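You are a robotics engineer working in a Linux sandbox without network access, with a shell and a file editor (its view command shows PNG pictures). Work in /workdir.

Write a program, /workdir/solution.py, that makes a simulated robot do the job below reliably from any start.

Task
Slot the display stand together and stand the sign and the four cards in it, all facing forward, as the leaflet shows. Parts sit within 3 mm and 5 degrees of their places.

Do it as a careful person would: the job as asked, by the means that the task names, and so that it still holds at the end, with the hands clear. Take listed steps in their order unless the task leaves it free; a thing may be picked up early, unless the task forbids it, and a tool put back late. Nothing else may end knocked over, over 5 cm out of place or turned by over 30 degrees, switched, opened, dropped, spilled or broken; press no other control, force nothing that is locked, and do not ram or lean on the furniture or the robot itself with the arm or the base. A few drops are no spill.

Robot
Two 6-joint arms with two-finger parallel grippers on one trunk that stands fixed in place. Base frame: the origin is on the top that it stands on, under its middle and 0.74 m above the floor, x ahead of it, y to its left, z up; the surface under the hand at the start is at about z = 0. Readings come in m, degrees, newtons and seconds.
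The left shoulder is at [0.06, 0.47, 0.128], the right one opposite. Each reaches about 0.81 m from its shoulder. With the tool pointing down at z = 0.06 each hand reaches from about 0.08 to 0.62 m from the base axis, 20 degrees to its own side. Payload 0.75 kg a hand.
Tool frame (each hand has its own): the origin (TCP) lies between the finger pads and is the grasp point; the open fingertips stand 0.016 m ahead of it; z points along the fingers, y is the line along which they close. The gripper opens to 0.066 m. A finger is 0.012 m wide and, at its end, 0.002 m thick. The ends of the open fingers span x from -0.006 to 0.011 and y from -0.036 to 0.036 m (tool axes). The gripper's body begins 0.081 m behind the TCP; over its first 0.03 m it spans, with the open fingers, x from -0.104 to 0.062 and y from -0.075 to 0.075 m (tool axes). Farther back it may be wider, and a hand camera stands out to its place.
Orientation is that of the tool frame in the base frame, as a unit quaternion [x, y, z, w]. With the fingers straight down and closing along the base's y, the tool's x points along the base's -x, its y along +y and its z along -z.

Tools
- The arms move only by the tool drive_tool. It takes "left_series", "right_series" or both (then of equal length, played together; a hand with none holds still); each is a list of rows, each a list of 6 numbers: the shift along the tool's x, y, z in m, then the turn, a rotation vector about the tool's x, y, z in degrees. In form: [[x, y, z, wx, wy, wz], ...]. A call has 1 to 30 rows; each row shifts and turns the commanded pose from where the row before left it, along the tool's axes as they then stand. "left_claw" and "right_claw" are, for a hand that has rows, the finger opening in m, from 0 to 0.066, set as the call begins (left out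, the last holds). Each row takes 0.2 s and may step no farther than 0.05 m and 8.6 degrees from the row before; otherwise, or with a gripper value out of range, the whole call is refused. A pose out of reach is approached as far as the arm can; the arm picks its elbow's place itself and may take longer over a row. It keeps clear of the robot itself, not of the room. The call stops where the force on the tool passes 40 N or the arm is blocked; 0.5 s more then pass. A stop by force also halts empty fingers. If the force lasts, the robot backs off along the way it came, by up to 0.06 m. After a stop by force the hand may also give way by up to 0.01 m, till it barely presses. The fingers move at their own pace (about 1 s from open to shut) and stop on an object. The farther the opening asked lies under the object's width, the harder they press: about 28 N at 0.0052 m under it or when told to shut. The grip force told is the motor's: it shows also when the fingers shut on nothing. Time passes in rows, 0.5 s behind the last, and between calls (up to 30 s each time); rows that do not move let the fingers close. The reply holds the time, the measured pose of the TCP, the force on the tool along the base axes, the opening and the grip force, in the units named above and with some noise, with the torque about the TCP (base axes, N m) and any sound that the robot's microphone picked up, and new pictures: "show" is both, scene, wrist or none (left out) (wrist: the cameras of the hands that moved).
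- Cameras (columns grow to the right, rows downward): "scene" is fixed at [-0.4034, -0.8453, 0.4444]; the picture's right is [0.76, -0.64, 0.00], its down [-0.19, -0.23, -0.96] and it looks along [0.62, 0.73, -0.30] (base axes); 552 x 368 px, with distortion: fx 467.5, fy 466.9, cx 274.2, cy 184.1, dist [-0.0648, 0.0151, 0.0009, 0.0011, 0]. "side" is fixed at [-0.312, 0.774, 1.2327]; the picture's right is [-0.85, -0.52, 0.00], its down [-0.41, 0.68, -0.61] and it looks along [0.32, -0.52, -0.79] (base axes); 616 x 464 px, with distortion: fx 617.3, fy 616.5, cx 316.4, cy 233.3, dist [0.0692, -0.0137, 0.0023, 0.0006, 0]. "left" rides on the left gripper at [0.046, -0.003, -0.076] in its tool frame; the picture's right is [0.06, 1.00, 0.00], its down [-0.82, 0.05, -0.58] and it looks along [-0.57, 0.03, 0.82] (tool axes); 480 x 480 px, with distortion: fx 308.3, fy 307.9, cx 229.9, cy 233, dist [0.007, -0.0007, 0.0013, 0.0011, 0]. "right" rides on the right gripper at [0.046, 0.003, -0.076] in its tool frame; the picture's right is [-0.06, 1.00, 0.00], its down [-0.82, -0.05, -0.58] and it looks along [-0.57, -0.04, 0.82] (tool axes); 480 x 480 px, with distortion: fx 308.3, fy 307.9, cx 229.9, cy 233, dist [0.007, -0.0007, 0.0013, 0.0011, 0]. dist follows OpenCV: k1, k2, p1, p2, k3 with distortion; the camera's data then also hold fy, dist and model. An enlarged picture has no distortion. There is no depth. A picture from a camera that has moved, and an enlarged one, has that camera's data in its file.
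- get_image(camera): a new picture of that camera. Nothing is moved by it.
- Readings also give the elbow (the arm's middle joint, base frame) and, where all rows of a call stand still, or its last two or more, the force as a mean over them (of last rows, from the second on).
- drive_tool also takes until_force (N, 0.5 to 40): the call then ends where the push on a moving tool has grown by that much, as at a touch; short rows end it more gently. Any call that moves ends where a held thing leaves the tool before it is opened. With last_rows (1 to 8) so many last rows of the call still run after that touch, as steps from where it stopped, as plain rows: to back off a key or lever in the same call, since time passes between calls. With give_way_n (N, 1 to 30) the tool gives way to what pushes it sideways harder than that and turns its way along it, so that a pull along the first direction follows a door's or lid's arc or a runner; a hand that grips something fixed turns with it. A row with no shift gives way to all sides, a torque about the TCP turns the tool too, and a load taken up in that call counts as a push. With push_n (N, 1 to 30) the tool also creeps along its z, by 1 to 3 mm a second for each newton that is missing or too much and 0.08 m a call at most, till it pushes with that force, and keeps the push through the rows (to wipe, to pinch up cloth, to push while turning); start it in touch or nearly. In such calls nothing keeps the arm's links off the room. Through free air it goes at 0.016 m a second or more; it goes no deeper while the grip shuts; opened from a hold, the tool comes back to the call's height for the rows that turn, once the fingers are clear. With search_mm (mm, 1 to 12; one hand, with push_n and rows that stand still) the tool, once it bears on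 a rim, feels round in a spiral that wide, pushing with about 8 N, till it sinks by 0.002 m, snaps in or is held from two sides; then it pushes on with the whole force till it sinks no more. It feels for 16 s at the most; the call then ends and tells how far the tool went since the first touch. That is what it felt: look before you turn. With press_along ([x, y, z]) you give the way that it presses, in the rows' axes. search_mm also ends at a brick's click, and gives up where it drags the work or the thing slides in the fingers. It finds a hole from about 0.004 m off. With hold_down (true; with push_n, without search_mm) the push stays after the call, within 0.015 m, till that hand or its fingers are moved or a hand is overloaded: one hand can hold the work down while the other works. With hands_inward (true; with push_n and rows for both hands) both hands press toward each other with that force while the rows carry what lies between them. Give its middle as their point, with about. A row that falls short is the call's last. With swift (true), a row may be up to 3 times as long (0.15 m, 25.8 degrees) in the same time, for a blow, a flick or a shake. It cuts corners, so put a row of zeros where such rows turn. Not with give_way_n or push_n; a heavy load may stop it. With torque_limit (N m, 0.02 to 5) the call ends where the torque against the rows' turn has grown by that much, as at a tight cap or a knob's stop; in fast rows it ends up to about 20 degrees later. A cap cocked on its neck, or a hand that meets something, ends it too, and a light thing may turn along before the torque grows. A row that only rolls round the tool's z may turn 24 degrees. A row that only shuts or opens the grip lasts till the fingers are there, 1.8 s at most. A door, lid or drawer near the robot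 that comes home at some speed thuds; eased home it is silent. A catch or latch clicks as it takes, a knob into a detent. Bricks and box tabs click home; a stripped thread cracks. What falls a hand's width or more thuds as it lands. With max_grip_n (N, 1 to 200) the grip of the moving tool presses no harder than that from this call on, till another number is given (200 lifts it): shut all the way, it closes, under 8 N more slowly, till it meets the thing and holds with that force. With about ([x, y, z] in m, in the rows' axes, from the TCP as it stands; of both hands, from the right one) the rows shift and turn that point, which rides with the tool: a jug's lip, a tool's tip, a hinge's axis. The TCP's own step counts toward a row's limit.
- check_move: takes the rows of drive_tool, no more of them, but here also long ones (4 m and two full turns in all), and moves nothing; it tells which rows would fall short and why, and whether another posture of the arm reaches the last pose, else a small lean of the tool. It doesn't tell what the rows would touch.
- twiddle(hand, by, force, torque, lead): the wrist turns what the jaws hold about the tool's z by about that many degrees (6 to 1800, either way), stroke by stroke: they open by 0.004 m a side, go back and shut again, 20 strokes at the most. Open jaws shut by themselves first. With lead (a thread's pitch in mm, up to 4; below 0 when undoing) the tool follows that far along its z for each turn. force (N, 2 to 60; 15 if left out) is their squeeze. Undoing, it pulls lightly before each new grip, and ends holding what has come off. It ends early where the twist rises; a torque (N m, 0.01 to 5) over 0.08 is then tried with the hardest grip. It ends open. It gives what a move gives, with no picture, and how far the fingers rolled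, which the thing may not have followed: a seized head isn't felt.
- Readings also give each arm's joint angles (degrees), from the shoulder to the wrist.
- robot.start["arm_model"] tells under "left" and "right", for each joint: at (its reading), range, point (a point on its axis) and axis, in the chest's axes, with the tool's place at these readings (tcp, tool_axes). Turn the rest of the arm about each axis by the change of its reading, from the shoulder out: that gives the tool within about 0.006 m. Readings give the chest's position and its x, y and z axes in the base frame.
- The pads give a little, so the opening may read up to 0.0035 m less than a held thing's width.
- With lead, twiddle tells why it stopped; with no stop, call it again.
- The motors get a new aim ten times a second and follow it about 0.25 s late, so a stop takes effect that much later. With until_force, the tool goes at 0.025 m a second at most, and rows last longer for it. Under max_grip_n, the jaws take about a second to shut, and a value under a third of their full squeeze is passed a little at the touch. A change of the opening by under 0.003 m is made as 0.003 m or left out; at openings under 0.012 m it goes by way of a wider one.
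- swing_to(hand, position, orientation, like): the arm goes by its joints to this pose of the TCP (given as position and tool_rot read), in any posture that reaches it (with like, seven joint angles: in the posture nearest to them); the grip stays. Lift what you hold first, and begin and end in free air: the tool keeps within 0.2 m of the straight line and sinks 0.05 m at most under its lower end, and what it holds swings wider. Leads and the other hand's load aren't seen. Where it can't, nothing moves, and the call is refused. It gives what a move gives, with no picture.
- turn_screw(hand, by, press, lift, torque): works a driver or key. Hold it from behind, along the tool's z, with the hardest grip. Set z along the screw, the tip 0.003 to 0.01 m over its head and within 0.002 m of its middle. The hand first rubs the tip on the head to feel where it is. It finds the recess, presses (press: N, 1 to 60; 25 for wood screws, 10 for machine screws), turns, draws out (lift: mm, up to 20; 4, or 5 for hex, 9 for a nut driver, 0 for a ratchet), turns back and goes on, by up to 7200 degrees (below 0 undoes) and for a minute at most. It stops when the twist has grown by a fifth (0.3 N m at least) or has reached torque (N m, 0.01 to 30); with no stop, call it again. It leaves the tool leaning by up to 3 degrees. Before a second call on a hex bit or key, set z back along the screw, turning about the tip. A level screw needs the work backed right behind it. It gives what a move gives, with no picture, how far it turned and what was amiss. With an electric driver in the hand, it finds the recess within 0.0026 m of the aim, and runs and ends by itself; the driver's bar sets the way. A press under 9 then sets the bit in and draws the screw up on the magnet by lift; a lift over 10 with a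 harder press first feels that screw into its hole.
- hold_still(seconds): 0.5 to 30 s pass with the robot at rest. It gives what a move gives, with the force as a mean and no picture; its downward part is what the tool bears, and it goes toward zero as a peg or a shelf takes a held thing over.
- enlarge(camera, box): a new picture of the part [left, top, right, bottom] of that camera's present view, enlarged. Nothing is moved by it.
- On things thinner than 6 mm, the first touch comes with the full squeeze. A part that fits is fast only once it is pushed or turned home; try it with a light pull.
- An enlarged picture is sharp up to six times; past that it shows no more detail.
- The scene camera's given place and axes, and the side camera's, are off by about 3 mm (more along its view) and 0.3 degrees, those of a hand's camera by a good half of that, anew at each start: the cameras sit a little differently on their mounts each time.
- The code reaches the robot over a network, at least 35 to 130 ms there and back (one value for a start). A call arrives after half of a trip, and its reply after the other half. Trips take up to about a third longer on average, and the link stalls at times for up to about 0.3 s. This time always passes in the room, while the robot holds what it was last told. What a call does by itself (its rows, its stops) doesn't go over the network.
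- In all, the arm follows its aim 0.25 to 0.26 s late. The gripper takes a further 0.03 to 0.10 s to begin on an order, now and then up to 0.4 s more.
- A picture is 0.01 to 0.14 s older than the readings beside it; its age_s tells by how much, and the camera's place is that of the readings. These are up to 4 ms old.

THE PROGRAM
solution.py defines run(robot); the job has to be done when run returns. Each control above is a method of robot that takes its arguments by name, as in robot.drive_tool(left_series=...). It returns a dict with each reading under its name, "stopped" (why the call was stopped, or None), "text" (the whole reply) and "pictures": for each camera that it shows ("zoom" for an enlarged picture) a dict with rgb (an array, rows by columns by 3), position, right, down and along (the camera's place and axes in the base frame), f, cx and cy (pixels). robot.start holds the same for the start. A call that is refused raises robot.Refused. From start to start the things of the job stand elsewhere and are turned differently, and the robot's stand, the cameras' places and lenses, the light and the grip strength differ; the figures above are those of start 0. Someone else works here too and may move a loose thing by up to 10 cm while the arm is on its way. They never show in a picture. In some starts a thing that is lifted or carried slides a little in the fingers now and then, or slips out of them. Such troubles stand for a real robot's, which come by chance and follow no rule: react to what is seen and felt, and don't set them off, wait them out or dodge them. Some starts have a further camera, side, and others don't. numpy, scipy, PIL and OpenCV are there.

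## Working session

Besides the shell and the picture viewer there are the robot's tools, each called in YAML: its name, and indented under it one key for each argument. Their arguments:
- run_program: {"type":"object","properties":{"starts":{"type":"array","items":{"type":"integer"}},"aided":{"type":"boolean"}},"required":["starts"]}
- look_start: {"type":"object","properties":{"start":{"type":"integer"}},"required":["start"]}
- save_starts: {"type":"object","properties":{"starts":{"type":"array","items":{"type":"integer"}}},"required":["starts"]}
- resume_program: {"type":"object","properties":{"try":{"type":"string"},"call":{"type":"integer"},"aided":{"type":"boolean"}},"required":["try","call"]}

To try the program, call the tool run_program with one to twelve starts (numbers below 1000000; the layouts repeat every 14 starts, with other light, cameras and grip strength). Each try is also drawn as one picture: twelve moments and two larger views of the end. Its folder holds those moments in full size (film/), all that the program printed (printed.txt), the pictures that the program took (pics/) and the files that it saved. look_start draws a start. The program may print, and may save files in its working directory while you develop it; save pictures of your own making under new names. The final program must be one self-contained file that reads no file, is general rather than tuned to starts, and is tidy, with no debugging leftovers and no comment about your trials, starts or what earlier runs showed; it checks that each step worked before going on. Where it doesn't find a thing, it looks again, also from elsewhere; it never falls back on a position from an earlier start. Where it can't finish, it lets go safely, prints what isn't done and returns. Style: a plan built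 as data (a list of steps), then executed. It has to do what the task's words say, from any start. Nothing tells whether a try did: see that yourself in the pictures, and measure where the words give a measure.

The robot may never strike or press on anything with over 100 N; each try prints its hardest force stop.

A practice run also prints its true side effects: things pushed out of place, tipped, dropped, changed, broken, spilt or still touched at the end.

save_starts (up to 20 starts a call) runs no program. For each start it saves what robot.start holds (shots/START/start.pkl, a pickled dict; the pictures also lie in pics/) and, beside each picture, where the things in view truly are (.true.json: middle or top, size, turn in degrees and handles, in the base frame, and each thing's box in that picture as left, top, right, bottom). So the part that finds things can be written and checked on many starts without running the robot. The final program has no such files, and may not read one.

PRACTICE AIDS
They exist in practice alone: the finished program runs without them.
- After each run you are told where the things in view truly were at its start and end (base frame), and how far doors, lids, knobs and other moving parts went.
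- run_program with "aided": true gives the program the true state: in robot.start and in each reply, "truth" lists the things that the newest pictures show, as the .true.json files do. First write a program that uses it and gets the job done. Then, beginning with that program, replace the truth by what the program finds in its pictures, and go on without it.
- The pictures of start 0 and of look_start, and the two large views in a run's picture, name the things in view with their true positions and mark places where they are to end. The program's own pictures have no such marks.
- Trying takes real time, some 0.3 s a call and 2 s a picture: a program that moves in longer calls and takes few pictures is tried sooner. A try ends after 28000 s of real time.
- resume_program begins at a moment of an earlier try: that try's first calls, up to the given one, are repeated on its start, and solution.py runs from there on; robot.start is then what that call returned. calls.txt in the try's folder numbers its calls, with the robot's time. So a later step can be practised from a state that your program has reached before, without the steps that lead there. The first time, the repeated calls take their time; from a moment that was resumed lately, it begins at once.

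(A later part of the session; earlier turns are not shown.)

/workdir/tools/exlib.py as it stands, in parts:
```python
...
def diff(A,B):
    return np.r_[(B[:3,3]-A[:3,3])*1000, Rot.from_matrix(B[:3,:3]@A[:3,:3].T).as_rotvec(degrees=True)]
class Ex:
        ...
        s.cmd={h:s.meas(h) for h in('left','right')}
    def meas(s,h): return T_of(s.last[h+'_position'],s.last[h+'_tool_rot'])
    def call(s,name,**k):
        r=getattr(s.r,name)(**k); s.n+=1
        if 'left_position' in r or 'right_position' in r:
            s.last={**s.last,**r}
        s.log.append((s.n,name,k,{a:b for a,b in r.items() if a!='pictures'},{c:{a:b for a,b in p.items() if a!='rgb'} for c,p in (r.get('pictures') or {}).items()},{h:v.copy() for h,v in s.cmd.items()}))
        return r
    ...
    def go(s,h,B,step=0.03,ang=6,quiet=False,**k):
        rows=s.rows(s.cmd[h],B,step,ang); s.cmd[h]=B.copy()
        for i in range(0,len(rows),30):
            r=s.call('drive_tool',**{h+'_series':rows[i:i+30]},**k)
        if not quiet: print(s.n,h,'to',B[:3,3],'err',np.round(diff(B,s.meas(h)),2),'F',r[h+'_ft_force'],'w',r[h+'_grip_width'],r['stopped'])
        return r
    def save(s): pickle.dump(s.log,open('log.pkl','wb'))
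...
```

```bash
cd /workdir; mkdir -p src; cat > src/a_geom.py <<'E'
import cv2
import numpy as np
from scipy.spatial.transform import Rotation

MM = 0.001
DEG = np.pi / 180


# ---------------------------------------------------------------- poses

def rigid(shift=(0, 0, 0), turn=(0, 0, 0)):
    """Pose from a shift (m) and a rotation vector (rad)."""
    pose = np.eye(4)
    pose[:3, :3] = cv2.Rodrigues(np.array(turn, float))[0]
    pose[:3, 3] = shift
    return pose


def inverse(pose):
    back = np.eye(4)
    back[:3, :3] = pose[:3, :3].T
    back[:3, 3] = -pose[:3, :3].T @ pose[:3, 3]
    return back


def twist(pose):
    """Shift and rotation vector of a pose, as six numbers."""
    return np.r_[pose[:3, 3], Rotation.from_matrix(pose[:3, :3]).as_rotvec()]


def moved(pose, step):
    """The pose after a step (shift and turn) along its own axes."""
    return pose @ rigid(step[:3], step[3:])


def apply(pose, points):
    return np.asarray(points, float) @ pose[:3, :3].T + pose[:3, 3]


def heading(pose):
    return np.arctan2(pose[1, 0], pose[0, 0])


def flat(x, y, z=0.0, yaw=0.0):
    return rigid((x, y, z), (0, 0, yaw))


def spread(x, y, z, rx, ry, rz):
    """Standard deviations of a pose, given in mm and degrees."""
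    return np.array([x * MM, y * MM, z * MM, rx * DEG, ry * DEG, rz * DEG])


class Frame:
    """A pose that rides on another one, and perhaps has a shape."""

    def __init__(self, parent, local, shape=None, name=""):
        self.parent, self.local, self.shape, self.name = parent, local, shape, name

    @property
    def pose(self):
        return self.local if self.parent is None else self.parent.pose @ self.local

    def rides_on(self, other):
        return self is other or (self.parent is not None and self.parent.rides_on(other))

    def attach(self, parent):
        pose = self.pose
        self.parent = parent
        self.local = pose if parent is None else inverse(parent.pose) @ pose


# ---------------------------------------------------------------- shapes

class Shape:
    """Points along a body's edges, and boxes inside it that hide what lies behind. Built in mm."""

    def __init__(self):
        self.rows, self.boxes = [], []

    def edge(self, a, b, face, other, hollow=False):
        a, b = np.array(a, float), np.array(b, float)
        length = np.linalg.norm(b - a)
        count = int(np.ceil(length / 1.0)) | 1
        number = self.rows[-1][-1] + 1 if self.rows else 0
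        for t in (np.arange(count) + 0.5) / count:
            self.rows.append([*(a + t * (b - a)) * MM, *(b - a) / length, *face, *other,
                              min(t, 1 - t) * length * MM, length / count * MM, hollow, number])

    def prism(self, outline, half, axis):
        """An anticlockwise outline (across, up), drawn out along the x (0) or y (1) axis."""
        def lift(point, depth):
            return (depth, point[0], point[1]) if axis == 0 else (point[0], depth, point[1])
        outline = np.array(outline, float)
        runs = np.roll(outline, -1, axis=0) - outline
        normals = runs[:, ::-1] * [1, -1] / np.linalg.norm(runs, axis=1)[:, None]
        for i, corner in enumerate(outline):
            for side in (-1, 1):
                self.edge(lift(corner, side * half), lift(corner + runs[i], side * half),
                          lift(normals[i], 0), lift((0, 0), side))
            self.edge(lift(corner, -half), lift(corner, half), lift(normals[i], 0),
                      lift(normals[i - 1], 0), normals[i - 1] @ runs[i] > 0)

    def slot(self, x, y, half_x, half_y, top, bevel, depth):
        """A bevelled slot in a top face; the half sizes are those of its mouth."""
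        corners = np.array([(-1, -1), (1, -1), (1, 1), (-1, 1), (-1, -1)], float)
        for a, b in zip(corners, corners[1:]):
            inward = -(a + b) / 2
            slope = np.r_[inward * depth, bevel] / np.hypot(depth, bevel)
            for inset, z, other in ((0, top, (0, 0, 1)), (bevel, top - depth, slope)):
                size = np.array([half_x, half_y]) - inset
                self.edge((*(a * size + (x, y)), z), (*(b * size + (x, y)), z), slope, other)

    def box(self, low, high):
        self.boxes.append((np.array(low) * MM, np.array(high) * MM))

    def done(self):
        rows = np.array(self.rows, float).reshape(-1, 16)
        self.points, self.runs, self.face, self.other = (rows[:, i:i + 3] for i in (0, 3, 6, 9))
        self.room, self.pitch, self.hollow, self.number = rows[:, 12], rows[:, 13], rows[:, 14] > 0, rows[:, 15].astype(int)
        self.boxes = np.array(self.boxes, float).reshape(-1, 2, 3)
        return self
E
cat > src/c_vision.py <<'E'


# ---------------------------------------------------------------- fitting shapes to pictures

class Shot:
    """One picture, without distortion, and the frame of the camera that took it."""

    def __init__(self, picture, camera):
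        self.camera, self.f = camera, picture["f"]
        self.centre = np.array([picture["cx"], picture["cy"]])
        rgb = np.ascontiguousarray(picture["rgb"])
        if picture.get("dist") is not None:
            lens = np.array([[self.f, 0, picture["cx"]], [0, picture.get("fy", self.f), picture["cy"]], [0, 0, 1]])
            plain = lens.copy()
            plain[1, 1] = self.f
            maps = cv2.initUndistortRectifyMap(lens, np.array(picture["dist"], float), None, plain,
                                               rgb.shape[1::-1], cv2.CV_32FC1)
            rgb = cv2.remap(rgb, *maps, cv2.INTER_CUBIC, borderMode=cv2.BORDER_REPLICATE)
        self.rgb = rgb
        self.size = np.array(rgb.shape[1::-1])
        self.smooth = cv2.GaussianBlur(rgb.astype(np.float32), (0, 0), 0.8)

    def pixels(self, points):
        """Where points, given in the camera's frame, lie in the picture."""
        return points[..., :2] / np.maximum(points[..., 2:], 1e-3) * self.f + self.centre

    def project(self, points):
        return self.pixels(apply(inverse(self.camera.pose), points))

    def inside(self, pixels, border=0):
        return np.all((pixels >= border) & (pixels <= self.size - 1 - border), axis=-1)

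    def colours(self, pixels):
        grid = np.float32(pixels).reshape(len(pixels), -1, 2)
        found = cv2.remap(self.smooth, grid, None, cv2.INTER_LINEAR, borderMode=cv2.BORDER_REPLICATE)
        return found.reshape(*pixels.shape[:-1], 3)


def hidden(eye, points, bodies):
    """Which of the points one of the bodies hides from the eye."""
    covered = np.zeros(len(points), bool)
    for body in bodies:
        back = inverse(body.pose)
        start = apply(back, eye)
        rays = apply(back, points) - start
        rays[np.abs(rays) < 1e-9] = 1e-9
        cuts = (body.shape.boxes[:, :, None, :] - start) / rays
        enter, leave = cuts.min(axis=1).max(axis=2), cuts.max(axis=1).min(axis=2)
        covered |= np.any((enter < leave) & (enter < 1) & (leave > 0), axis=0)
    return covered


def visible_edges(shot, body, scene, spacing):
    """Evenly spaced points on those edges of the body that the picture should show."""
    shape = body.shape
    to_camera = inverse(shot.camera.pose) @ body.pose
    points = apply(to_camera, shape.points)
    runs = shape.runs @ to_camera[:3, :3].T
    pixels = shot.pixels(points)
    depth = np.maximum(points[:, 2:], 1e-3)
    flow = (runs[:, :2] - points[:, :2] * runs[:, 2:] / depth) * shot.f / depth
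    scale = np.linalg.norm(flow, axis=1) + 1e-9
    sight = inverse(to_camera)[:3, 3] - shape.points
    sight /= np.linalg.norm(sight, axis=1)[:, None]
    facing = np.stack([np.sum(sight * shape.face, 1), np.sum(sight * shape.other, 1)])
    shown = np.where(shape.hollow, facing.min(axis=0), facing.max(axis=0)) > 0.005
    shown &= (points[:, 2] > 0.02) & shot.inside(pixels, 4) & (shape.room * scale > 2.0)
    index = np.flatnonzero(shown)
    if len(index):
        bins = np.cumsum(shape.pitch[index] * scale[index]) // spacing * 1000 + shape.number[index]
        first = np.flatnonzero(np.r_[True, np.diff(bins) != 0])
        index = index[(first + np.r_[first[1:], len(index)] - 1) // 2]
        index = index[~hidden(shot.camera.pose[:3, 3], apply(body.pose, shape.points[index]), scene)]
    along = flow[index] / scale[index, None]
    return dict(index=index, points=points[index], pixels=pixels[index], along=along,
                normal=along[:, ::-1] * [1, -1],
                half=np.minimum(shape.room[index] * scale[index] - 1, spacing / 2))


def edge_candidates(shot, edges, reach, keep=4):
    """Offsets (pixels) and strengths (0 to 1) of the clearest edges across each model point."""
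    radius = int(np.ceil(reach.max())) + 3
    across = np.arange(-radius, radius + 1.0)
    line = edges["pixels"][:, None] + across[None, :, None] * edges["normal"][:, None]
    side = np.linspace(-1, 1, 7)[None, :, None] * (edges["half"][:, None] * edges["along"])[:, None]
    profile = shot.colours(line[:, :, None] + side[:, None]).mean(axis=2)
    slope = (profile[:, 3:-1] - profile[:, 1:-3]) * 0.3 + (profile[:, 4:] - profile[:, :-4]) * 0.1
    contrast = np.linalg.norm(slope, axis=2) / (profile[:, 2:-2].mean(axis=2) + 60)
    before, here, after = contrast[:, :-2], contrast[:, 1:-1], contrast[:, 2:]
    offsets = across[3:-3] + 0.5 * (before - after) / np.minimum(before - 2 * here + after, -1e-9)
    peak = (here > before) & (here >= after) & (np.abs(offsets) <= reach[:, None]) & shot.inside(line[:, 3:-3], 2)
    here = np.where(peak, here, 0)
    nearby = cv2.dilate(np.float32(here), np.ones((1, 9), np.uint8))
    strength = here ** 2 / (here ** 2 + EDGE_CONTRAST ** 2) * np.minimum(1, 3 * here / (nearby + 1e-9))
    best = np.argsort(-strength, axis=1)[:, :keep]
    strength = np.take_along_axis(strength, best, 1)
    return np.where(strength > 0, np.take_along_axis(offsets, best, 1), 1e4), strength


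EDGE_CONTRAST = 0.025


class Fit:
    """Moves the free frames until the bodies' edges lie on the edges in the pictures.

    `free` gives each frame that may move the spread of its pose, along its own axes.
    """

    def __init__(self, shots, bodies, free, scene):
        self.shots, self.bodies, self.scene = shots, bodies, scene
        self.frames = list(free)
        self.sigma = np.concatenate([free[frame] for frame in self.frames])
        self.origin = [frame.local.copy() for frame in self.frames]
        self.state = np.zeros(len(self.sigma))
        self.cover = np.eye(len(self.sigma))
        self.support, self.seen, self.score = {}, {}, 0.0

    def place(self, state):
        self.state = state
        for frame, origin, step in zip(self.frames, self.origin, (state * self.sigma).reshape(-1, 6)):
            frame.local = moved(origin, step)

    def slopes(self, shot, body, edges):
        """How far each edge point moves across its edge for a unit step of each unknown."""
        points, normal = edges["points"], edges["normal"]
        pull = np.c_[normal, -np.sum(normal * points[:, :2], 1) / points[:, 2]] * shot.f / points[:, 2:]
        columns = np.zeros((len(points), len(self.frames), 6))
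        for i, frame in enumerate(self.frames):
            sign = body.rides_on(frame) - shot.camera.rides_on(frame)
            if sign:
                back = inverse(frame.pose) @ shot.camera.pose
                local_pull = sign * pull @ back[:3, :3].T
                columns[:, i] = np.c_[local_pull, np.cross(apply(back, points), local_pull)]
        return columns.reshape(len(points), -1) * self.sigma

    def measure(self, shots, cover, spacing):
        found = []
        for shot in shots:
            for number, body in enumerate(self.bodies):
                edges = visible_edges(shot, body, self.scene, spacing)
                if len(edges["index"]) == 0:
                    continue
                slopes = self.slopes(shot, body, edges)
                noise = np.hypot(0.6, 0.12 * MM * shot.f / edges["points"][:, 2])
                doubt = np.sqrt(np.sum(slopes @ cover * slopes, 1))
                offsets, strength = edge_candidates(shot, edges, np.clip(2.5 * doubt + 3 * noise, 4, 60))
                line = body.shape.number[edges["index"]]
                share = np.bincount(line)[line] ** -0.4
                found.append((slopes, offsets, strength, noise, share, np.full(len(line), number)))
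        return [np.concatenate(column) for column in zip(*found)]

    def round(self, shots, cover, starts, spacing):
        """Looks for edges as far off as `cover` allows, and takes the best of several descents."""
        found = self.measure(shots, cover, spacing)
        if not found:
            self.support, self.seen, self.score = dict.fromkeys(self.bodies, 0.0), dict.fromkeys(self.bodies, 0), 0.0
            return
        slopes, offsets, strength, noise, share, owner = found
        unit = np.eye(len(self.state))
        steps = np.random.default_rng(0).standard_normal((starts, len(unit))) @ np.linalg.cholesky(cover).T
        steps[0] = 0
        doubt = np.sqrt(np.sum(slopes @ cover * slopes, 1))
        for slack in (0.5, 0.4, 0.3, 0.22, 0.16, 0.11, 0.07, 0.04, 0.02, 0, 0, 0):
            width = np.hypot(noise, slack * doubt)
            miss = offsets - (steps @ slopes.T)[:, :, None]
            liking = strength * np.exp(-0.25 * (miss / width[:, None]) ** 2)
            total = liking.sum(axis=2) + 1e-12
            miss = np.sum(liking * miss, axis=2) / total
            weight = total / (total + 0.3) * share / width ** 2
            normal = (slopes.T * weight[:, None, :]) @ slopes + unit
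            gradient = (weight * miss) @ slopes - (self.state + steps)
            steps = steps + np.linalg.solve(normal, gradient[:, :, None])[:, :, 0]
        match = liking.max(axis=2)
        scores = 2 * match @ share - 0.5 * np.sum((self.state + steps) ** 2, axis=1)
        best = int(np.argmax(scores))
        self.place(self.state + steps[best])
        self.cover, self.score = np.linalg.inv(normal[best]), scores[best]
        for number, body in enumerate(self.bodies):
            mine = owner == number
            self.seen[body] = int(mine.sum())
            self.support[body] = float(match[best, mine].mean()) if mine.any() else 0.0

    def run(self, starts=40, shots=None):
        shots = shots or self.shots
        unit = np.eye(len(self.state))
        self.round(shots, unit, starts, 16)
        self.round(shots, 9 * self.cover + 0.05 * unit, max(1, starts // 3), 14)
        self.round(shots, 4 * self.cover + 0.001 * unit, 1, 12)
        return self
E
cat > src/b_parts.py <<'E'


def plinth_shape(slot_y=60, slot_l=46.8, slot_w=4.4, bevel=1.2, depth=1.5, slot_x=0):
    shape = Shape()
    shape.prism([(-100, 0), (100, 0), (100, 20), (-100, 20)], 70, 0)
    for y in (-slot_y, slot_y):
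        shape.slot(slot_x, y, slot_l, slot_w, 20, bevel, depth)
    shape.box((-69.5, -99.5, 0), (69.5, 99.5, 17.5))
    return shape.done()


def ledge_shape(w=12.5, h=22, slot_y=41.4, slot_l=39.2, slot_w=2.45, bevel=1.2, depth=1.5, notch_y=60, notch_w=3.5, notch_h=4):
    shape = Shape()
    notches = [(y + dy, z) for y in (-notch_y, notch_y) for dy, z in ((-notch_w, 0), (-notch_w, notch_h), (notch_w, notch_h), (notch_w, 0))]
    shape.prism([(-90, 0), *notches, (90, 0), (90, h), (-90, h)], w, 0)
    for y in (-slot_y, slot_y):
        shape.slot(0, y, slot_w, slot_l, h, bevel, depth)
    shape.box((-12, -89.5, 4.5), (12, 89.5, 19.5))
    return shape.done()


def cheek_shape(pitch=44, seat=13, z1=13, rise=29, top=80, c=2, half=3, tab=45, tabd=12, tabc=1.5, end=66):
    shape = Shape()
    horn = top - z1 - 2 * rise
    def cap(a, b, z):
        return [(a, z - c), (a - c, z), (b + c, z), (b, z - c)]
    outline = [(-end, 0), (-tab, 0), (-tab, tabc - tabd), (tabc - tab, -tabd), (tab - tabc, -tabd), (tab, tabc - tabd), (tab, 0), (end, 0)]
    outline += cap(end, pitch + seat, top)
    for k in (2, 1, 0):
        x, z = (k - 1) * pitch, z1 + k * rise
        outline += [(x + seat, z), (x - seat, z)] + cap(x - seat, max(x - pitch + seat, -end), z + horn)
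        shape.box((x - seat, -2.8, 0.2), (end - 0.3, 2.8, z - 0.3))
        shape.box((max(x - pitch + seat, -end) + 0.3, -2.8, 0.2), (x - seat - 0.3, 2.8, z + horn - c))
    shape.prism(outline, half, 1)
    return shape.done()
E
cat > tools/viz.py <<'E'
import json,glob
from PIL import Image
np.set_printoptions(precision=3,suppress=True,linewidth=200)
def loadpic(run,n):
    f=glob.glob(f'{run}/pics/{n:03d}_*.json')[0]; j=json.load(open(f)); j['rgb']=np.array(Image.open(f[:-4]+'png').convert('RGB')); return j
def campose(p):
    T=np.eye(4); R=np.array([p['right'],p['down'],p['along']]).T; u,_,v=np.linalg.svd(R); T[:3,:3]=u@v; T[:3,3]=p['position']; return T
def draw(shot,bodies,scene,sc=1,rot=True):
    im=cv2.resize(shot.rgb,None,fx=sc,fy=sc,interpolation=cv2.INTER_CUBIC) if sc!=1 else shot.rgb.copy()
    for b in bodies:
        e=visible_edges(shot,b,scene,8)
        if not len(e['index']): continue
        o,s=edge_candidates(shot,e,np.full(len(e['index']),4.))
        noise=np.hypot(0.6, 0.12e-3 * shot.f / e["points"][:, 2])
        m=(s*np.exp(-0.25*(o/noise[:,None])**2)).max(1)
        for u,mm in zip(e['pixels'],m):
            cv2.circle(im,tuple(np.int32(np.round(((u+0.5)*sc-0.5)*16))),14,(0,255,0) if mm>0.4 else (255,0,0),-1,cv2.LINE_AA,4)
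    return im[::-1,::-1] if rot else im
def sheet(ims,cols,out):
    h=max(i.shape[0] for i in ims); w=max(i.shape[1] for i in ims); rows=(len(ims)+cols-1)//cols
    W=np.zeros((h*rows,w*cols,3),np.uint8)
    for k,i in enumerate(ims): W[(k//cols)*h:(k//cols)*h+i.shape[0],(k%cols)*w:(k%cols)*w+i.shape[1]]=i
    Image.fromarray(W).save(out)
def show6(t): return np.r_[t[:3]*1000,t[3:]/DEG].round(2)
E
cat > scratch/f1.py <<'E'
for f in ('src/a_geom.py','src/b_parts.py','src/c_vision.py','tools/viz.py'): exec(open(f).read())
import time
PL,LE,CH=plinth_shape(),ledge_shape(),cheek_shape()
plinth=Frame(None,flat(.179,.002,0,3*DEG),PL)
ch=[Frame(None,flat(x,y,.0205,4*DEG),CH) for x,y in((.191,.281),(.195,.211))]
le=[Frame(None,flat(x,y,.008,a*DEG),LE) for x,y,a in((-.019,.236,5),(.038,.236,2),(.094,.235,5))]
scene=[plinth]+ch+le
ims=[]
for run,ns in (('runs/005_start3',(4,49,50,54,56,58,60,61)),):
  for n in ns:
    p=loadpic(run,n); cam=Frame(None,campose(p)); s=Shot(p,cam); T0=cam.local.copy()
    t=time.time(); f=Fit([s],scene,{cam:spread(7,7,7,3,3,3)},scene).run()
    print(n,show6(twist(inverse(T0)@cam.local)),[round(v,2) for v in f.support.values()],round(f.score,1),round(time.time()-t,2))
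    ims.append(draw(s,scene,scene))
sheet(ims,4,'scratch/m.png')
E
python3 scratch/f1.py
```

```text
4 [ 3.25  3.94  6.48 -2.5  -0.61  6.37] [0.52, 0.62, 0.57, 0.0, 0.0, 0.49] 245.8 0.09
49 [-0.87  9.58 10.02  1.48  0.39  1.95] [0.24, 0.22, 0.2, 0.0, 0.24, 0.16] 105.1 0.1
50 [-9.1  11.04 14.85 -1.85  5.72  3.98] [0.01, 0.24, 0.18, 0.15, 0.1, 0.13] 106.1 0.11
54 [15.21  1.21 -0.86  2.15 -0.76  6.28] [0.63, 0.68, 0.28, 0.59, 0.63, 0.61] 396.0 0.13
56 [13.52  1.46 -1.72  2.44 -1.22  7.46] [0.44, 0.55, 0.2, 0.5, 0.44, 0.53] 329.8 0.14
58 [ 5.47 -2.58 -0.94  2.78 -0.61  6.6 ] [0.71, 0.0, 0.0, 0.0, 0.78, 0.68] 133.3 0.05
60 [ 8.37 -1.14 -1.46  2.95 -1.44  6.81] [0.61, 0.0, 0.0, 0.0, 0.0, 0.0] 85.4 0.04
61 [ 3.28  1.12  7.47 -2.06 -1.1   6.71] [0.54, 0.0, 0.12, 0.0, 0.0, 0.79] 88.1 0.05
```

View /workdir/scratch/m.png

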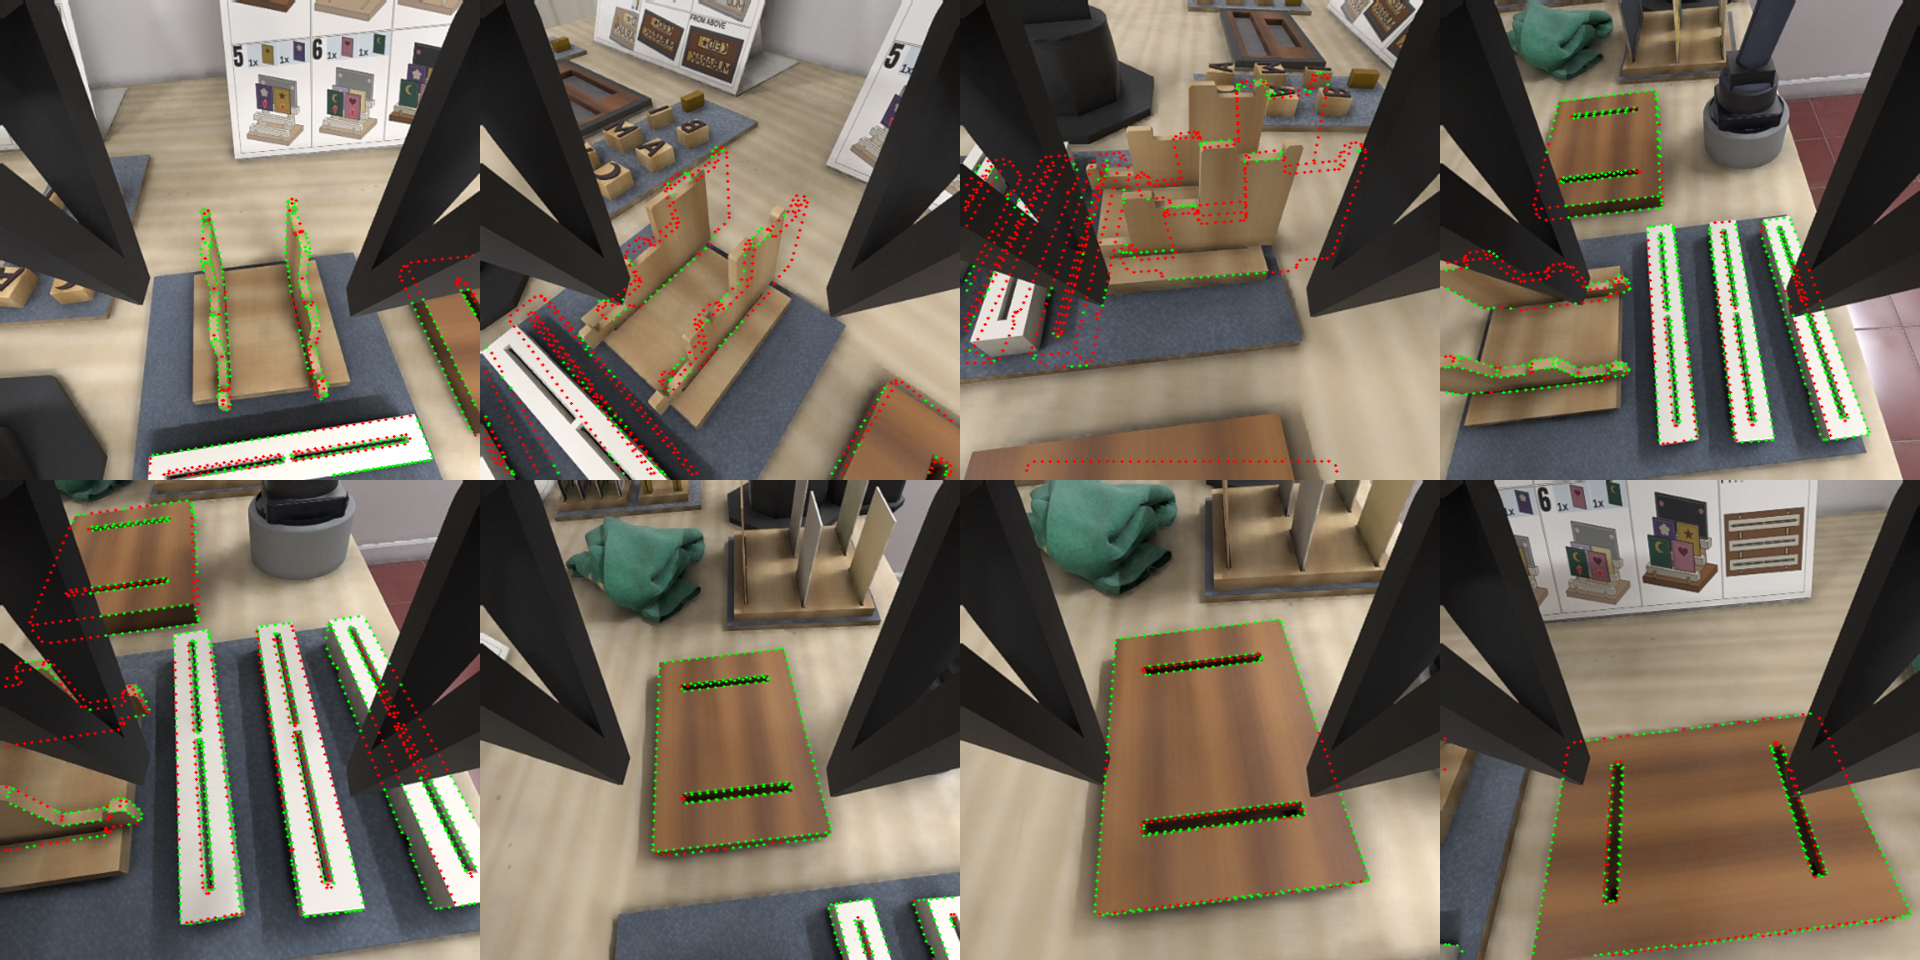

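```bash
cd /workdir; cat > tools/calib.py <<'E'
from scipy.optimize import least_squares
_edge=Shape.edge
def _e(self,a,b,*k,**kw):
    self.__dict__.setdefault('ends',[]).append((np.array(a,float)*MM,np.array(b,float)*MM))
    if not getattr(Shape,'fast',0): _edge(self,a,b,*k,**kw)
Shape.edge=_e
def calibrate(shots,bodies,scene,free,makers,params,iters=4,reach=(8,5,3,2.5),minstr=0.35,quiet=False):
    """makers: body->key ; params: key->(fn,dict free values, fixed dict)"""
    names=[(k,n) for k in params for n in params[k][1]]
    for it in range(iters):
        obs=[]
        for s in shots:
            for b in bodies:
                e=visible_edges(s,b,scene,8)
                if not len(e['index']): continue
                o,st=edge_candidates(s,e,np.full(len(e['index']),reach[it]*max(1,s.f/900)))
                j=np.argmax(st*np.exp(-0.5*(o/(reach[it]*max(1,s.f/900)*.6))**2),1); o=o[np.arange(len(j)),j]; st=st[np.arange(len(j)),j]
                ok=st>minstr; num=b.shape.number[e['index']][ok]; E=np.array(b.shape.ends)[num]
                P=b.shape.points[e['index']][ok]; t=np.sum((P-E[:,0])*(E[:,1]-E[:,0]),1)/np.sum((E[:,1]-E[:,0])**2,1)
                obs.append((s,b,num,t,(e['pixels']+o[:,None]*e['normal'])[ok],e['normal'][ok]))
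        fr=list(free); org=[f.local.copy() for f in fr]; sig=np.concatenate([free[f] for f in fr])
        x0=np.r_[[params[k][1][n] for k,n in names],np.zeros(len(sig))]; cache={}
        def res(x):
            key=tuple(x[:len(names)])
            if key not in cache:
                Shape.fast=1
                cache[key]={k:np.array(params[k][0](**params[k][2],**{n:v for (kk,n),v in zip(names,x) if kk==k}).ends) for k in params}
                Shape.fast=0
            ends=cache[key]
            for f,o,d in zip(fr,org,(x[len(names):]*sig).reshape(-1,6)): f.local=moved(o,d)
            r=[]
            for s,b,num,t,uv,n in obs:
                E=(ends[makers[b]] if b in makers else np.array(b.shape.ends))[num]; P=E[:,0]+t[:,None]*(E[:,1]-E[:,0])
                r.append(np.sum((s.project(apply(b.pose,P))-uv)*n,1))
            return np.r_[np.concatenate(r),x[len(names):]*.3,(x[:len(names)]-x0[:len(names)])*.3]
        R=least_squares(res,x0,loss='cauchy',f_scale=0.7,max_nfev=25); r=res(R.x)
        sd=np.sqrt(np.diag(np.linalg.pinv(R.jac.T@R.jac)))*.5
        for (k,n),v in zip(names,R.x): params[k][1][n]=float(v)
        for b,k in makers.items(): b.shape=params[k][0](**params[k][2],**params[k][1])
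    print('median res',np.median(abs(r)),len(r))
    print({k+'.'+n:f'{v:.2f}+-{s:.2f}' for (k,n),v,s in zip(names,R.x,sd)})
E
cat > scratch/f2.py <<'E'
for f in ('src/a_geom.py','tools/calib.py','src/b_parts.py','src/c_vision.py','tools/viz.py'): exec(open(f).read())
PL,LE,CH=plinth_shape(),ledge_shape(),cheek_shape()
plinth=Frame(None,flat(.179,.002,0,3*DEG),PL)
ch=[Frame(None,flat(x,y,.0205,4*DEG),CH) for x,y in((.191,.281),(.195,.211))]
le=[Frame(None,flat(x,y,.008,a*DEG),LE) for x,y,a in((-.019,.236,5),(.038,.236,2),(.094,.235,5))]
scene=[plinth]+ch+le
run='runs/006_start3'
def group(ns,e):
    cam=Frame(None,moved(campose(loadpic(run,ns[0])),spread(*e))); return cam,[Shot(loadpic(run,n),cam) for n in ns]
G=[group((23,25,26,27),(8,-1,-1,3,-1.4,6.8)),group((28,29,30),(3,1,7,-2,-1,6.7))]
for cam,sh in G: Fit(sh[:1],[plinth],{cam:spread(3,3,3,1,1,1)},scene).run(); Fit(sh,[plinth],{cam:spread(1,1,1,.3,.3,.3)},scene).run()
shots=[s for c,sh in G for s in sh[1:]]
P={'p':(plinth_shape,dict(slot_y=60,slot_l=46.8,slot_w=4.4,bevel=1.2,depth=1.5,slot_x=0),{})}
calibrate(shots,[plinth],scene,{c:spread(3,3,3,1,1,1) for c,_ in G},{plinth:'p'},P)
ims=[draw(s,[plinth],scene) for s in shots]
G=[group((15,17,18,19,20),(13.5,1.5,-1.7,2.4,-1.2,7.4)),group((34,35),(3,3,6,-2.5,-.6,6.4))]
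free={l:spread(.7,.7,.01,.01,.01,.5) for l in le}
for cam,sh in G: Fit(sh[:1],le,{cam:spread(5,5,5,2,2,2),**free},scene).run(); Fit(sh,le,{cam:spread(1,1,1,.3,.3,.3),**free},scene).run()
shots=[s for c,sh in G for s in sh[1:]]
P={'l':(ledge_shape,dict(w=12.5, h=22, slot_y=41.4, slot_l=39.2, slot_w=2.45, bevel=1.2, depth=1.5, notch_y=60, notch_w=3.5, notch_h=4),{})}
calibrate(shots,le,scene,{**{c:spread(3,3,3,1,1,1) for c,_ in G},**free},{l:'l' for l in le},P)
ims+=[draw(s,le,scene) for s in shots]
sheet(ims[:1]+ims[2:3]+ims[3:4]+ims[5:],4,'scratch/m.png')
E
python3 scratch/f2.py
```

```text
median res 0.16464335200738936 1098
{'p.slot_y': '59.85+-0.03', 'p.slot_l': '46.68+-0.02', 'p.slot_w': '4.43+-0.00', 'p.bevel': '1.22+-0.00', 'p.depth': '1.81+-0.02', 'p.slot_x': '0.15+-0.03'}
median res 0.21206522261848082 2454
{'l.w': '12.60+-0.01', 'l.h': '21.81+-0.02', 'l.slot_y': '40.87+-0.02', 'l.slot_l': '38.93+-0.02', 'l.slot_w': '2.45+-0.01', 'l.bevel': '1.22+-0.01', 'l.depth': '1.83+-0.02', 'l.notch_y': '59.98+-0.03', 'l.notch_w': '3.38+-0.02', 'l.notch_h': '4.69+-0.05'}
```

View /workdir/scratch/m.png

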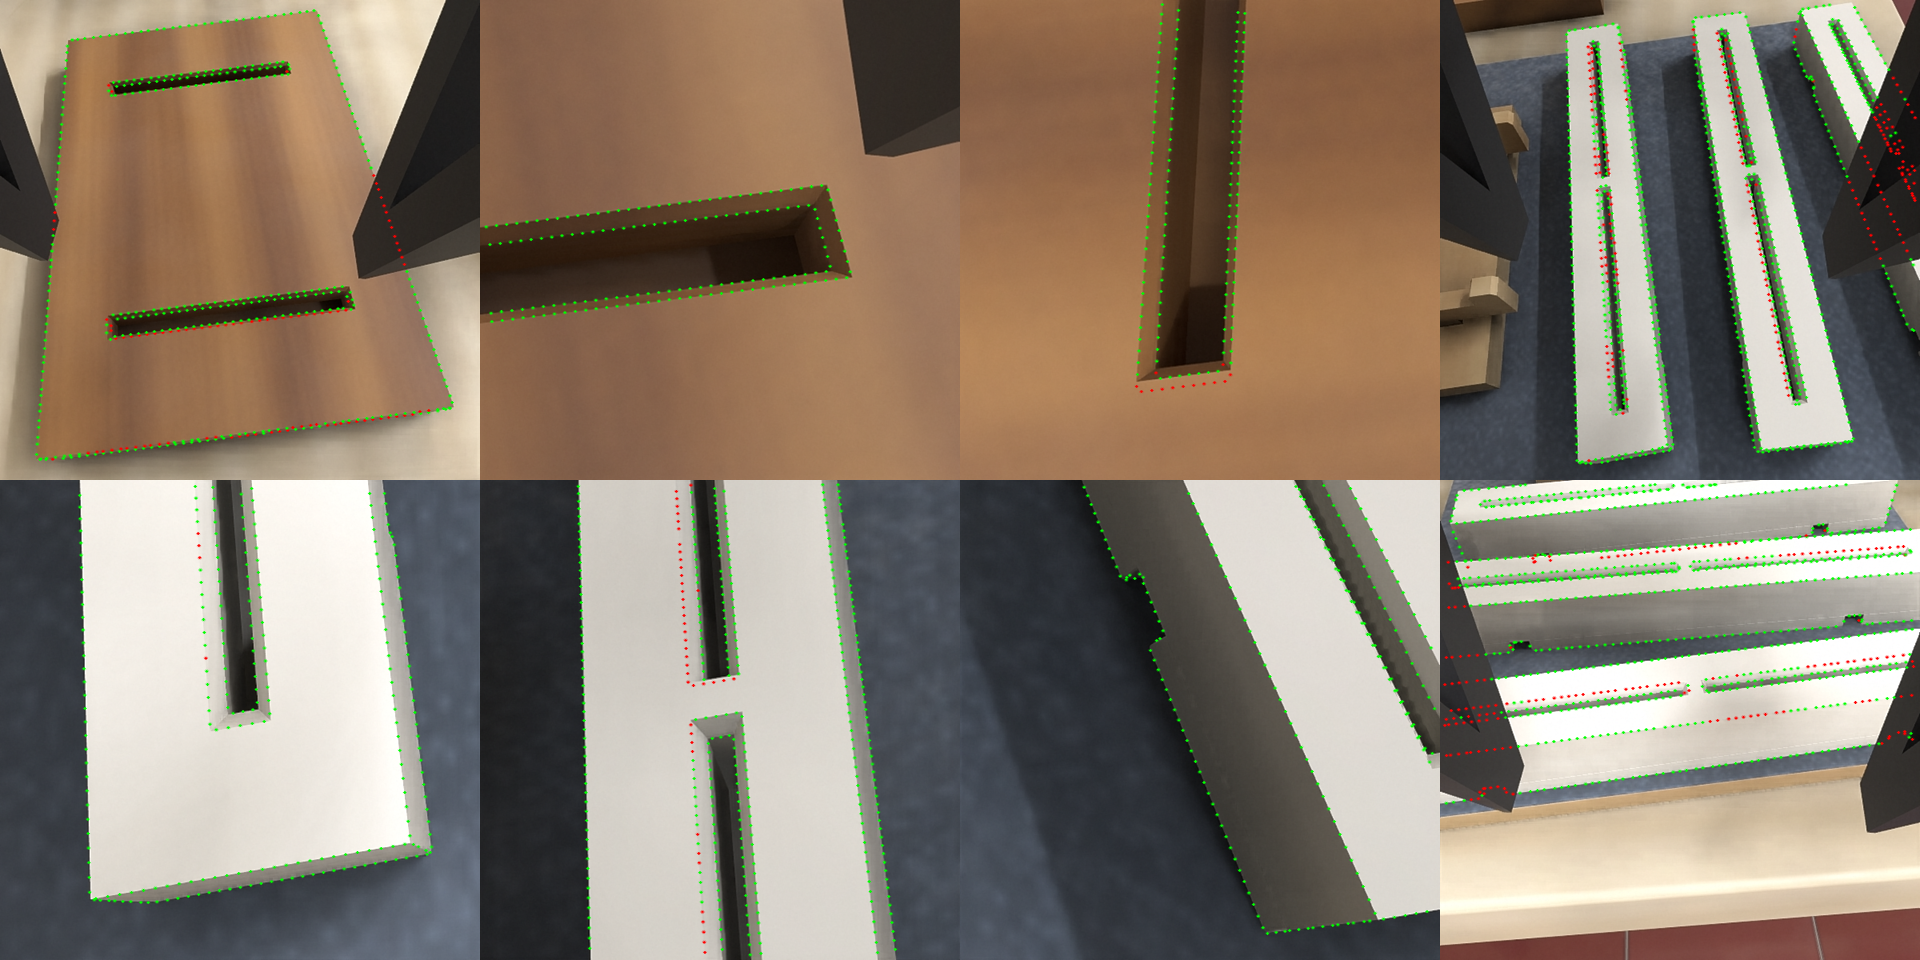

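```bash
cd /workdir; for n in 005 006 007 008 009 010 015 017 018 019 020 023 025 026 027 028 029 030; do python3 -c "
import json,glob
j=json.load(open(glob.glob('runs/006_start3/pics/${n}_*.json')[0])); print('$n',j['position'],j['along'],j['right'],j['f'],j['cx'],j['cy'],j['age_s'])"; done; head -20 runs/006_start3/calls.txt
```

```text
005 [0.2003, 0.0763, 0.1936] [-0.021, 0.5842, -0.8114] [-0.9986, -0.0508, -0.0107] 308.3 229.9 233.0 0.048
006 [0.2006, 0.0758, 0.1932] [-0.0237, 0.5853, -0.8105] [-0.9984, -0.0553, -0.0107] 617.2 222.1 128.5 0.029
007 [0.2008, 0.0757, 0.1931] [-0.0248, 0.586, -0.81] [-0.9983, -0.0568, -0.0106] 1345.8 396.5 -134.9 0.042
008 [0.2008, 0.0756, 0.1931] [-0.025, 0.5862, -0.8098] [-0.9983, -0.0572, -0.0106] 1480.6 4.5 43.1 0.046
009 [0.2009, 0.0756, 0.1932] [-0.0251, 0.5863, -0.8098] [-0.9983, -0.0573, -0.0106] 1481.8 -186.8 -100.7 0.049
010 [0.2009, 0.0756, 0.1932] [-0.0251, 0.5863, -0.8097] [-0.9983, -0.0573, -0.0106] 1480.6 -687.3 523.5 0.039
015 [0.047, 0.328, 0.1781] [0.0488, -0.5716, -0.8191] [0.9979, 0.063, 0.0154] 308.3 229.9 233.0 0.036
017 [0.0471, 0.328, 0.1776] [0.0488, -0.5718, -0.819] [0.9978, 0.0631, 0.0154] 462.4 241.7 306.1 0.05
018 [0.0471, 0.3281, 0.1774] [0.0488, -0.5721, -0.8188] [0.9978, 0.0634, 0.0151] 1643.7 32.1 1088.4 0.05
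019 [0.0471, 0.3281, 0.1773] [0.0488, -0.5721, -0.8188] [0.9978, 0.0634, 0.0151] 1847.2 -53.8 294.1 0.03
020 [0.0471, 0.3281, 0.1773] [0.0488, -0.5721, -0.8188] [0.9978, 0.0635, 0.0151] 1479.3 1059.7 883.9 0.034
023 [0.1686, 0.1065, 0.1976] [0.0457, -0.5661, -0.8231] [0.998, 0.0612, 0.0134] 308.3 229.9 233.0 0.049
025 [0.1684, 0.106, 0.1969] [0.0456, -0.5655, -0.8234] [0.998, 0.0611, 0.0132] 462.2 271.5 306.1 0.049
026 [0.1683, 0.1059, 0.1968] [0.0455, -0.5654, -0.8235] [0.998, 0.0611, 0.0131] 1847.2 6.1 834.1 0.029
027 [0.1683, 0.1059, 0.1967] [0.0455, -0.5654, -0.8235] [0.998, 0.0611, 0.0131] 1847.2 694.9 744.1 0.053
028 [0.0948, -0.0006, 0.2199] [0.5838, 0.0439, -0.8107] [-0.0564, 0.9983, 0.0133] 308.3 229.9 233.0 0.051
029 [0.0948, -0.0008, 0.22] [0.5837, 0.0442, -0.8107] [-0.057, 0.9983, 0.0133] 1847.2 -220.7 1163.2 0.031
030 [0.0948, -0.001, 0.22] [0.5837, 0.0443, -0.8107] [-0.057, 0.9983, 0.0134] 1847.2 -203.4 563.8 0.032
1 1.4 s drive_tool
2 3.8 s drive_tool
3 6.0 s drive_tool
4 8.1 s drive_tool
5 8.2 s enlarge
6 8.3 s enlarge
7 8.4 s enlarge
8 8.4 s enlarge
9 8.5 s enlarge
10 9.7 s drive_tool
11 13.3 s drive_tool
12 17.1 s drive_tool
13 18.5 s drive_tool
14 18.6 s enlarge
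15 18.6 s enlarge
16 18.7 s enlarge
17 18.8 s enlarge
18 20.2 s drive_tool
19 22.4 s drive_tool
20 23.6 s drive_tool
```

```bash
cd /workdir; cat >> tools/viz.py <<'E'
def group(run,ns,e,parent=None):
    T=campose(loadpic(run,ns[-1])); cam=Frame(parent,moved(T,spread(*e)))
    return cam,[Shot(loadpic(run,n),Frame(cam,inverse(T)@campose(loadpic(run,n)))) for n in ns]
E
cat > scratch/f2.py <<'E'
for f in ('src/a_geom.py','tools/calib.py','src/b_parts.py','src/c_vision.py','tools/viz.py'): exec(open(f).read())
PL,LE,CH=plinth_shape(),ledge_shape(),cheek_shape()
plinth=Frame(None,flat(.179,.002,0,3*DEG),PL)
ch=[Frame(None,flat(x,y,.0205,4*DEG),CH) for x,y in((.191,.281),(.195,.211))]
le=[Frame(None,flat(x,y,.008,a*DEG),LE) for x,y,a in((-.019,.236,5),(.038,.236,2),(.094,.235,5))]
scene=[plinth]+ch+le
run='runs/006_start3'
G=[group(run,(23,25,26,27),(8,-1,-1,3,-1.4,6.8)),group(run,(28,29,30),(3,1,7,-2,-1,6.7))]
for cam,sh in G: Fit(sh[:1],[plinth],{cam:spread(3,3,3,1,1,1)},scene).run(); Fit(sh,[plinth],{cam:spread(1,1,1,.3,.3,.3)},scene).run()
shots=[s for c,sh in G for s in sh[1:]]
P={'p':(plinth_shape,dict(slot_y=60,slot_l=46.8,slot_w=4.4,bevel=1.2,depth=1.5,slot_x=0),{})}
calibrate(shots,[plinth],scene,{c:spread(3,3,3,1,1,1) for c,_ in G},{plinth:'p'},P)
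G=[group(run,(15,17,18,19,20),(13.5,1.5,-1.7,2.4,-1.2,7.4)),group(run,(34,35),(3,3,6,-2.5,-.6,6.4))]
free={l:spread(.7,.7,.01,.01,.01,.5) for l in le}
for cam,sh in G: Fit(sh[:1],le,{cam:spread(5,5,5,2,2,2),**free},scene).run(); Fit(sh,le,{cam:spread(1,1,1,.3,.3,.3),**free},scene).run()
shots=[s for c,sh in G for s in sh[1:]]
P={'l':(ledge_shape,dict(w=12.5, h=22, slot_y=41.4, slot_l=39.2, slot_w=2.45, bevel=1.2, depth=1.5, notch_y=60, notch_w=3.5, notch_h=4),{})}
calibrate(shots,le,scene,{**{c:spread(3,3,3,1,1,1) for c,_ in G},**free},{l:'l' for l in le},P)
cam,sh=group(run,(5,6,7,8,9,10),(-6,2,0,-2,3,6.5))
free={l:spread(.7,.7,.01,.01,.01,.5) for l in ch+le}
best=None;T0=cam.local.copy()
for k in range(30):
    cam.local=moved(T0,np.random.randn(6)*spread(5,5,5,2,2,1))
    f=Fit(sh[:1],ch+le,{cam:spread(5,5,5,2,2,2)},scene).run()
    if best is None or f.score>best[0]: best=(f.score,cam.local.copy())
cam.local=best[1]; print(best[0],show6(twist(inverse(campose(loadpic(run,10)))@cam.local)))
Fit(sh,ch+le,{cam:spread(1,1,1,.3,.3,.3),**free},scene).run()
P={'c':(cheek_shape,dict(pitch=44, seat=13, z1=13, rise=29, top=80, c=2, half=3),{})}
calibrate(sh[1:],ch+le,scene,{cam:spread(3,3,3,1,1,1),**free},{l:'c' for l in ch},P,reach=(12,8,5,3))
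sheet([draw(s,ch+le,scene) for s in sh],3,'scratch/m.png')
E
python3 scratch/f2.py
```

```text
median res 0.11739035745991233 1110
{'p.slot_y': '59.86+-0.03', 'p.slot_l': '46.62+-0.02', 'p.slot_w': '4.43+-0.00', 'p.bevel': '1.22+-0.00', 'p.depth': '1.84+-0.02', 'p.slot_x': '0.03+-0.03'}
median res 0.220106372467078 2437
{'l.w': '12.58+-0.01', 'l.h': '21.79+-0.02', 'l.slot_y': '40.96+-0.02', 'l.slot_l': '38.85+-0.02', 'l.slot_w': '2.45+-0.01', 'l.bevel': '1.22+-0.01', 'l.depth': '1.83+-0.02', 'l.notch_y': '60.01+-0.03', 'l.notch_w': '3.37+-0.02', 'l.notch_h': '4.67+-0.05'}
213.1091474646365 [ 0.75 -3.67  4.35 -3.29 -5.79  4.21]
median res 0.192907570083716 1638
{'c.pitch': '44.00+-0.01', 'c.seat': '12.88+-0.01', 'c.z1': '12.00+-0.03', 'c.rise': '30.04+-0.02', 'c.top': '80.09+-0.05', 'c.c': '1.44+-0.01', 'c.half': '3.07+-0.01'}
```

View /workdir/scratch/m.png

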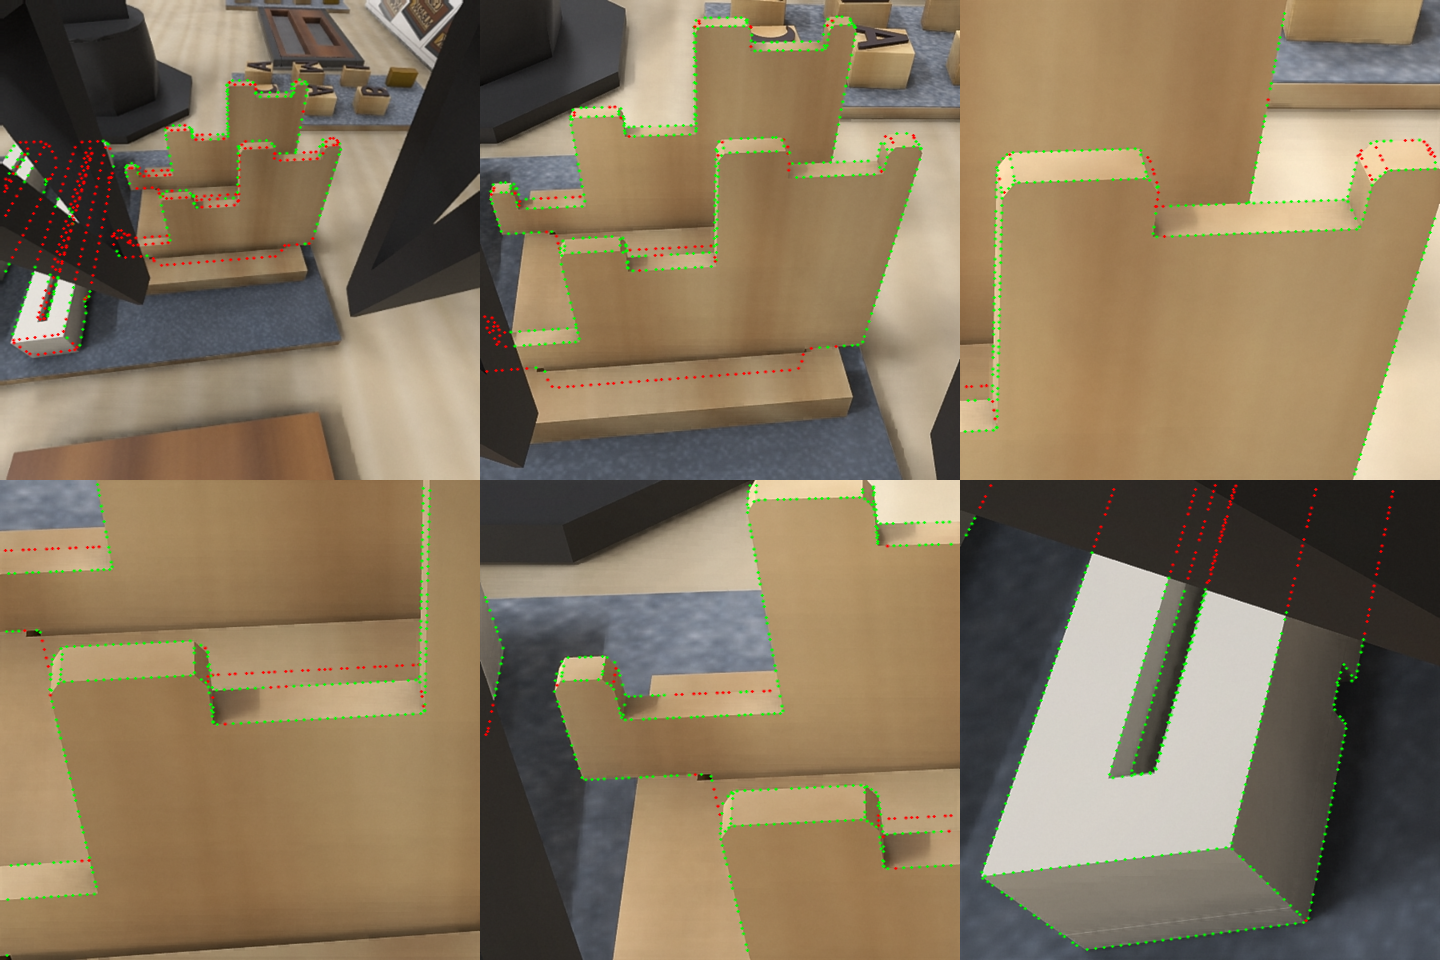

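```bash
cd /workdir; cat > scratch/e3.py <<'E'
def run(robot):
    e=Ex(robot); L='left'; R='right'
    def still(h,n=4,show='wrist'):
        e.call('drive_tool',**{h+'_series':[[0]*6]*n},show=show)
    def visit(h,p,yaw=0,pitch=0,roll=0):
        e.go(h,pose(p,yaw,pitch,roll),step=0.045,ang=8,quiet=True); still(h)
    e.go(L,pose([0.25,0.4,0.25]),quiet=True)
    visit(L,[0.09,0.0+0.03,0.24])
    visit(L,[0.11,0.06,0.12])
    visit(L,[0.17,0.13,0.24],-90)
    visit(L,[0.17,0.06,0.10],-90)
    for ax,st in((0,.001),(1,.002),(2,.002)):
        for sg in(1,1,1,1,1,1,1,-1,-1,-1,-1,-1,-1,-1):
            B=e.cmd[L].copy(); B[ax,3]+=st*sg*(2 if ax==0 else 1); e.go(L,B,quiet=True); still(L,2)
    for sg in(1,1,1,1,1,-1,-1,-1,-1,-1):
        B=e.cmd[L].copy(); B[:3,:3]=B[:3,:3]@Rot.from_rotvec([0,0,0.7*sg],degrees=True).as_matrix(); e.go(L,B,quiet=True); still(L,2)
    e.call('hold_still',seconds=10); still(L,1)
    visit(L,[0.17,0.2,0.2],-90,-20)
    visit(L,[0.06,0.28,0.2],-90)
    visit(L,[0.04,0.26,0.08],-90)
    visit(L,[0.0,0.24,0.2],0)
    visit(L,[0.12,0.24,0.16],0)
    visit(L,[0.12,0.15,0.2],60)
    e.go(L,pose([0.25,0.35,0.25]),quiet=True)
    e.go(R,pose([0.25,-0.3,0.28]),quiet=True)
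    visit(R,[0.09,-0.03,0.24])
    visit(R,[0.11,-0.06,0.12])
    visit(R,[0.17,-0.1,0.24],90)
    visit(R,[0.17,-0.04,0.10],90)
    visit(R,[0.17,-0.1,0.24],90)
    visit(R,[0.17,-0.22,0.22],90,-20)
    visit(R,[0.3,-0.15,0.22],135,-20)
    visit(R,[0.08,-0.15,0.25],45)
    e.save()
E
cat tools/exlib.py scratch/e3.py > solution.py
```

```text
(no output)
```

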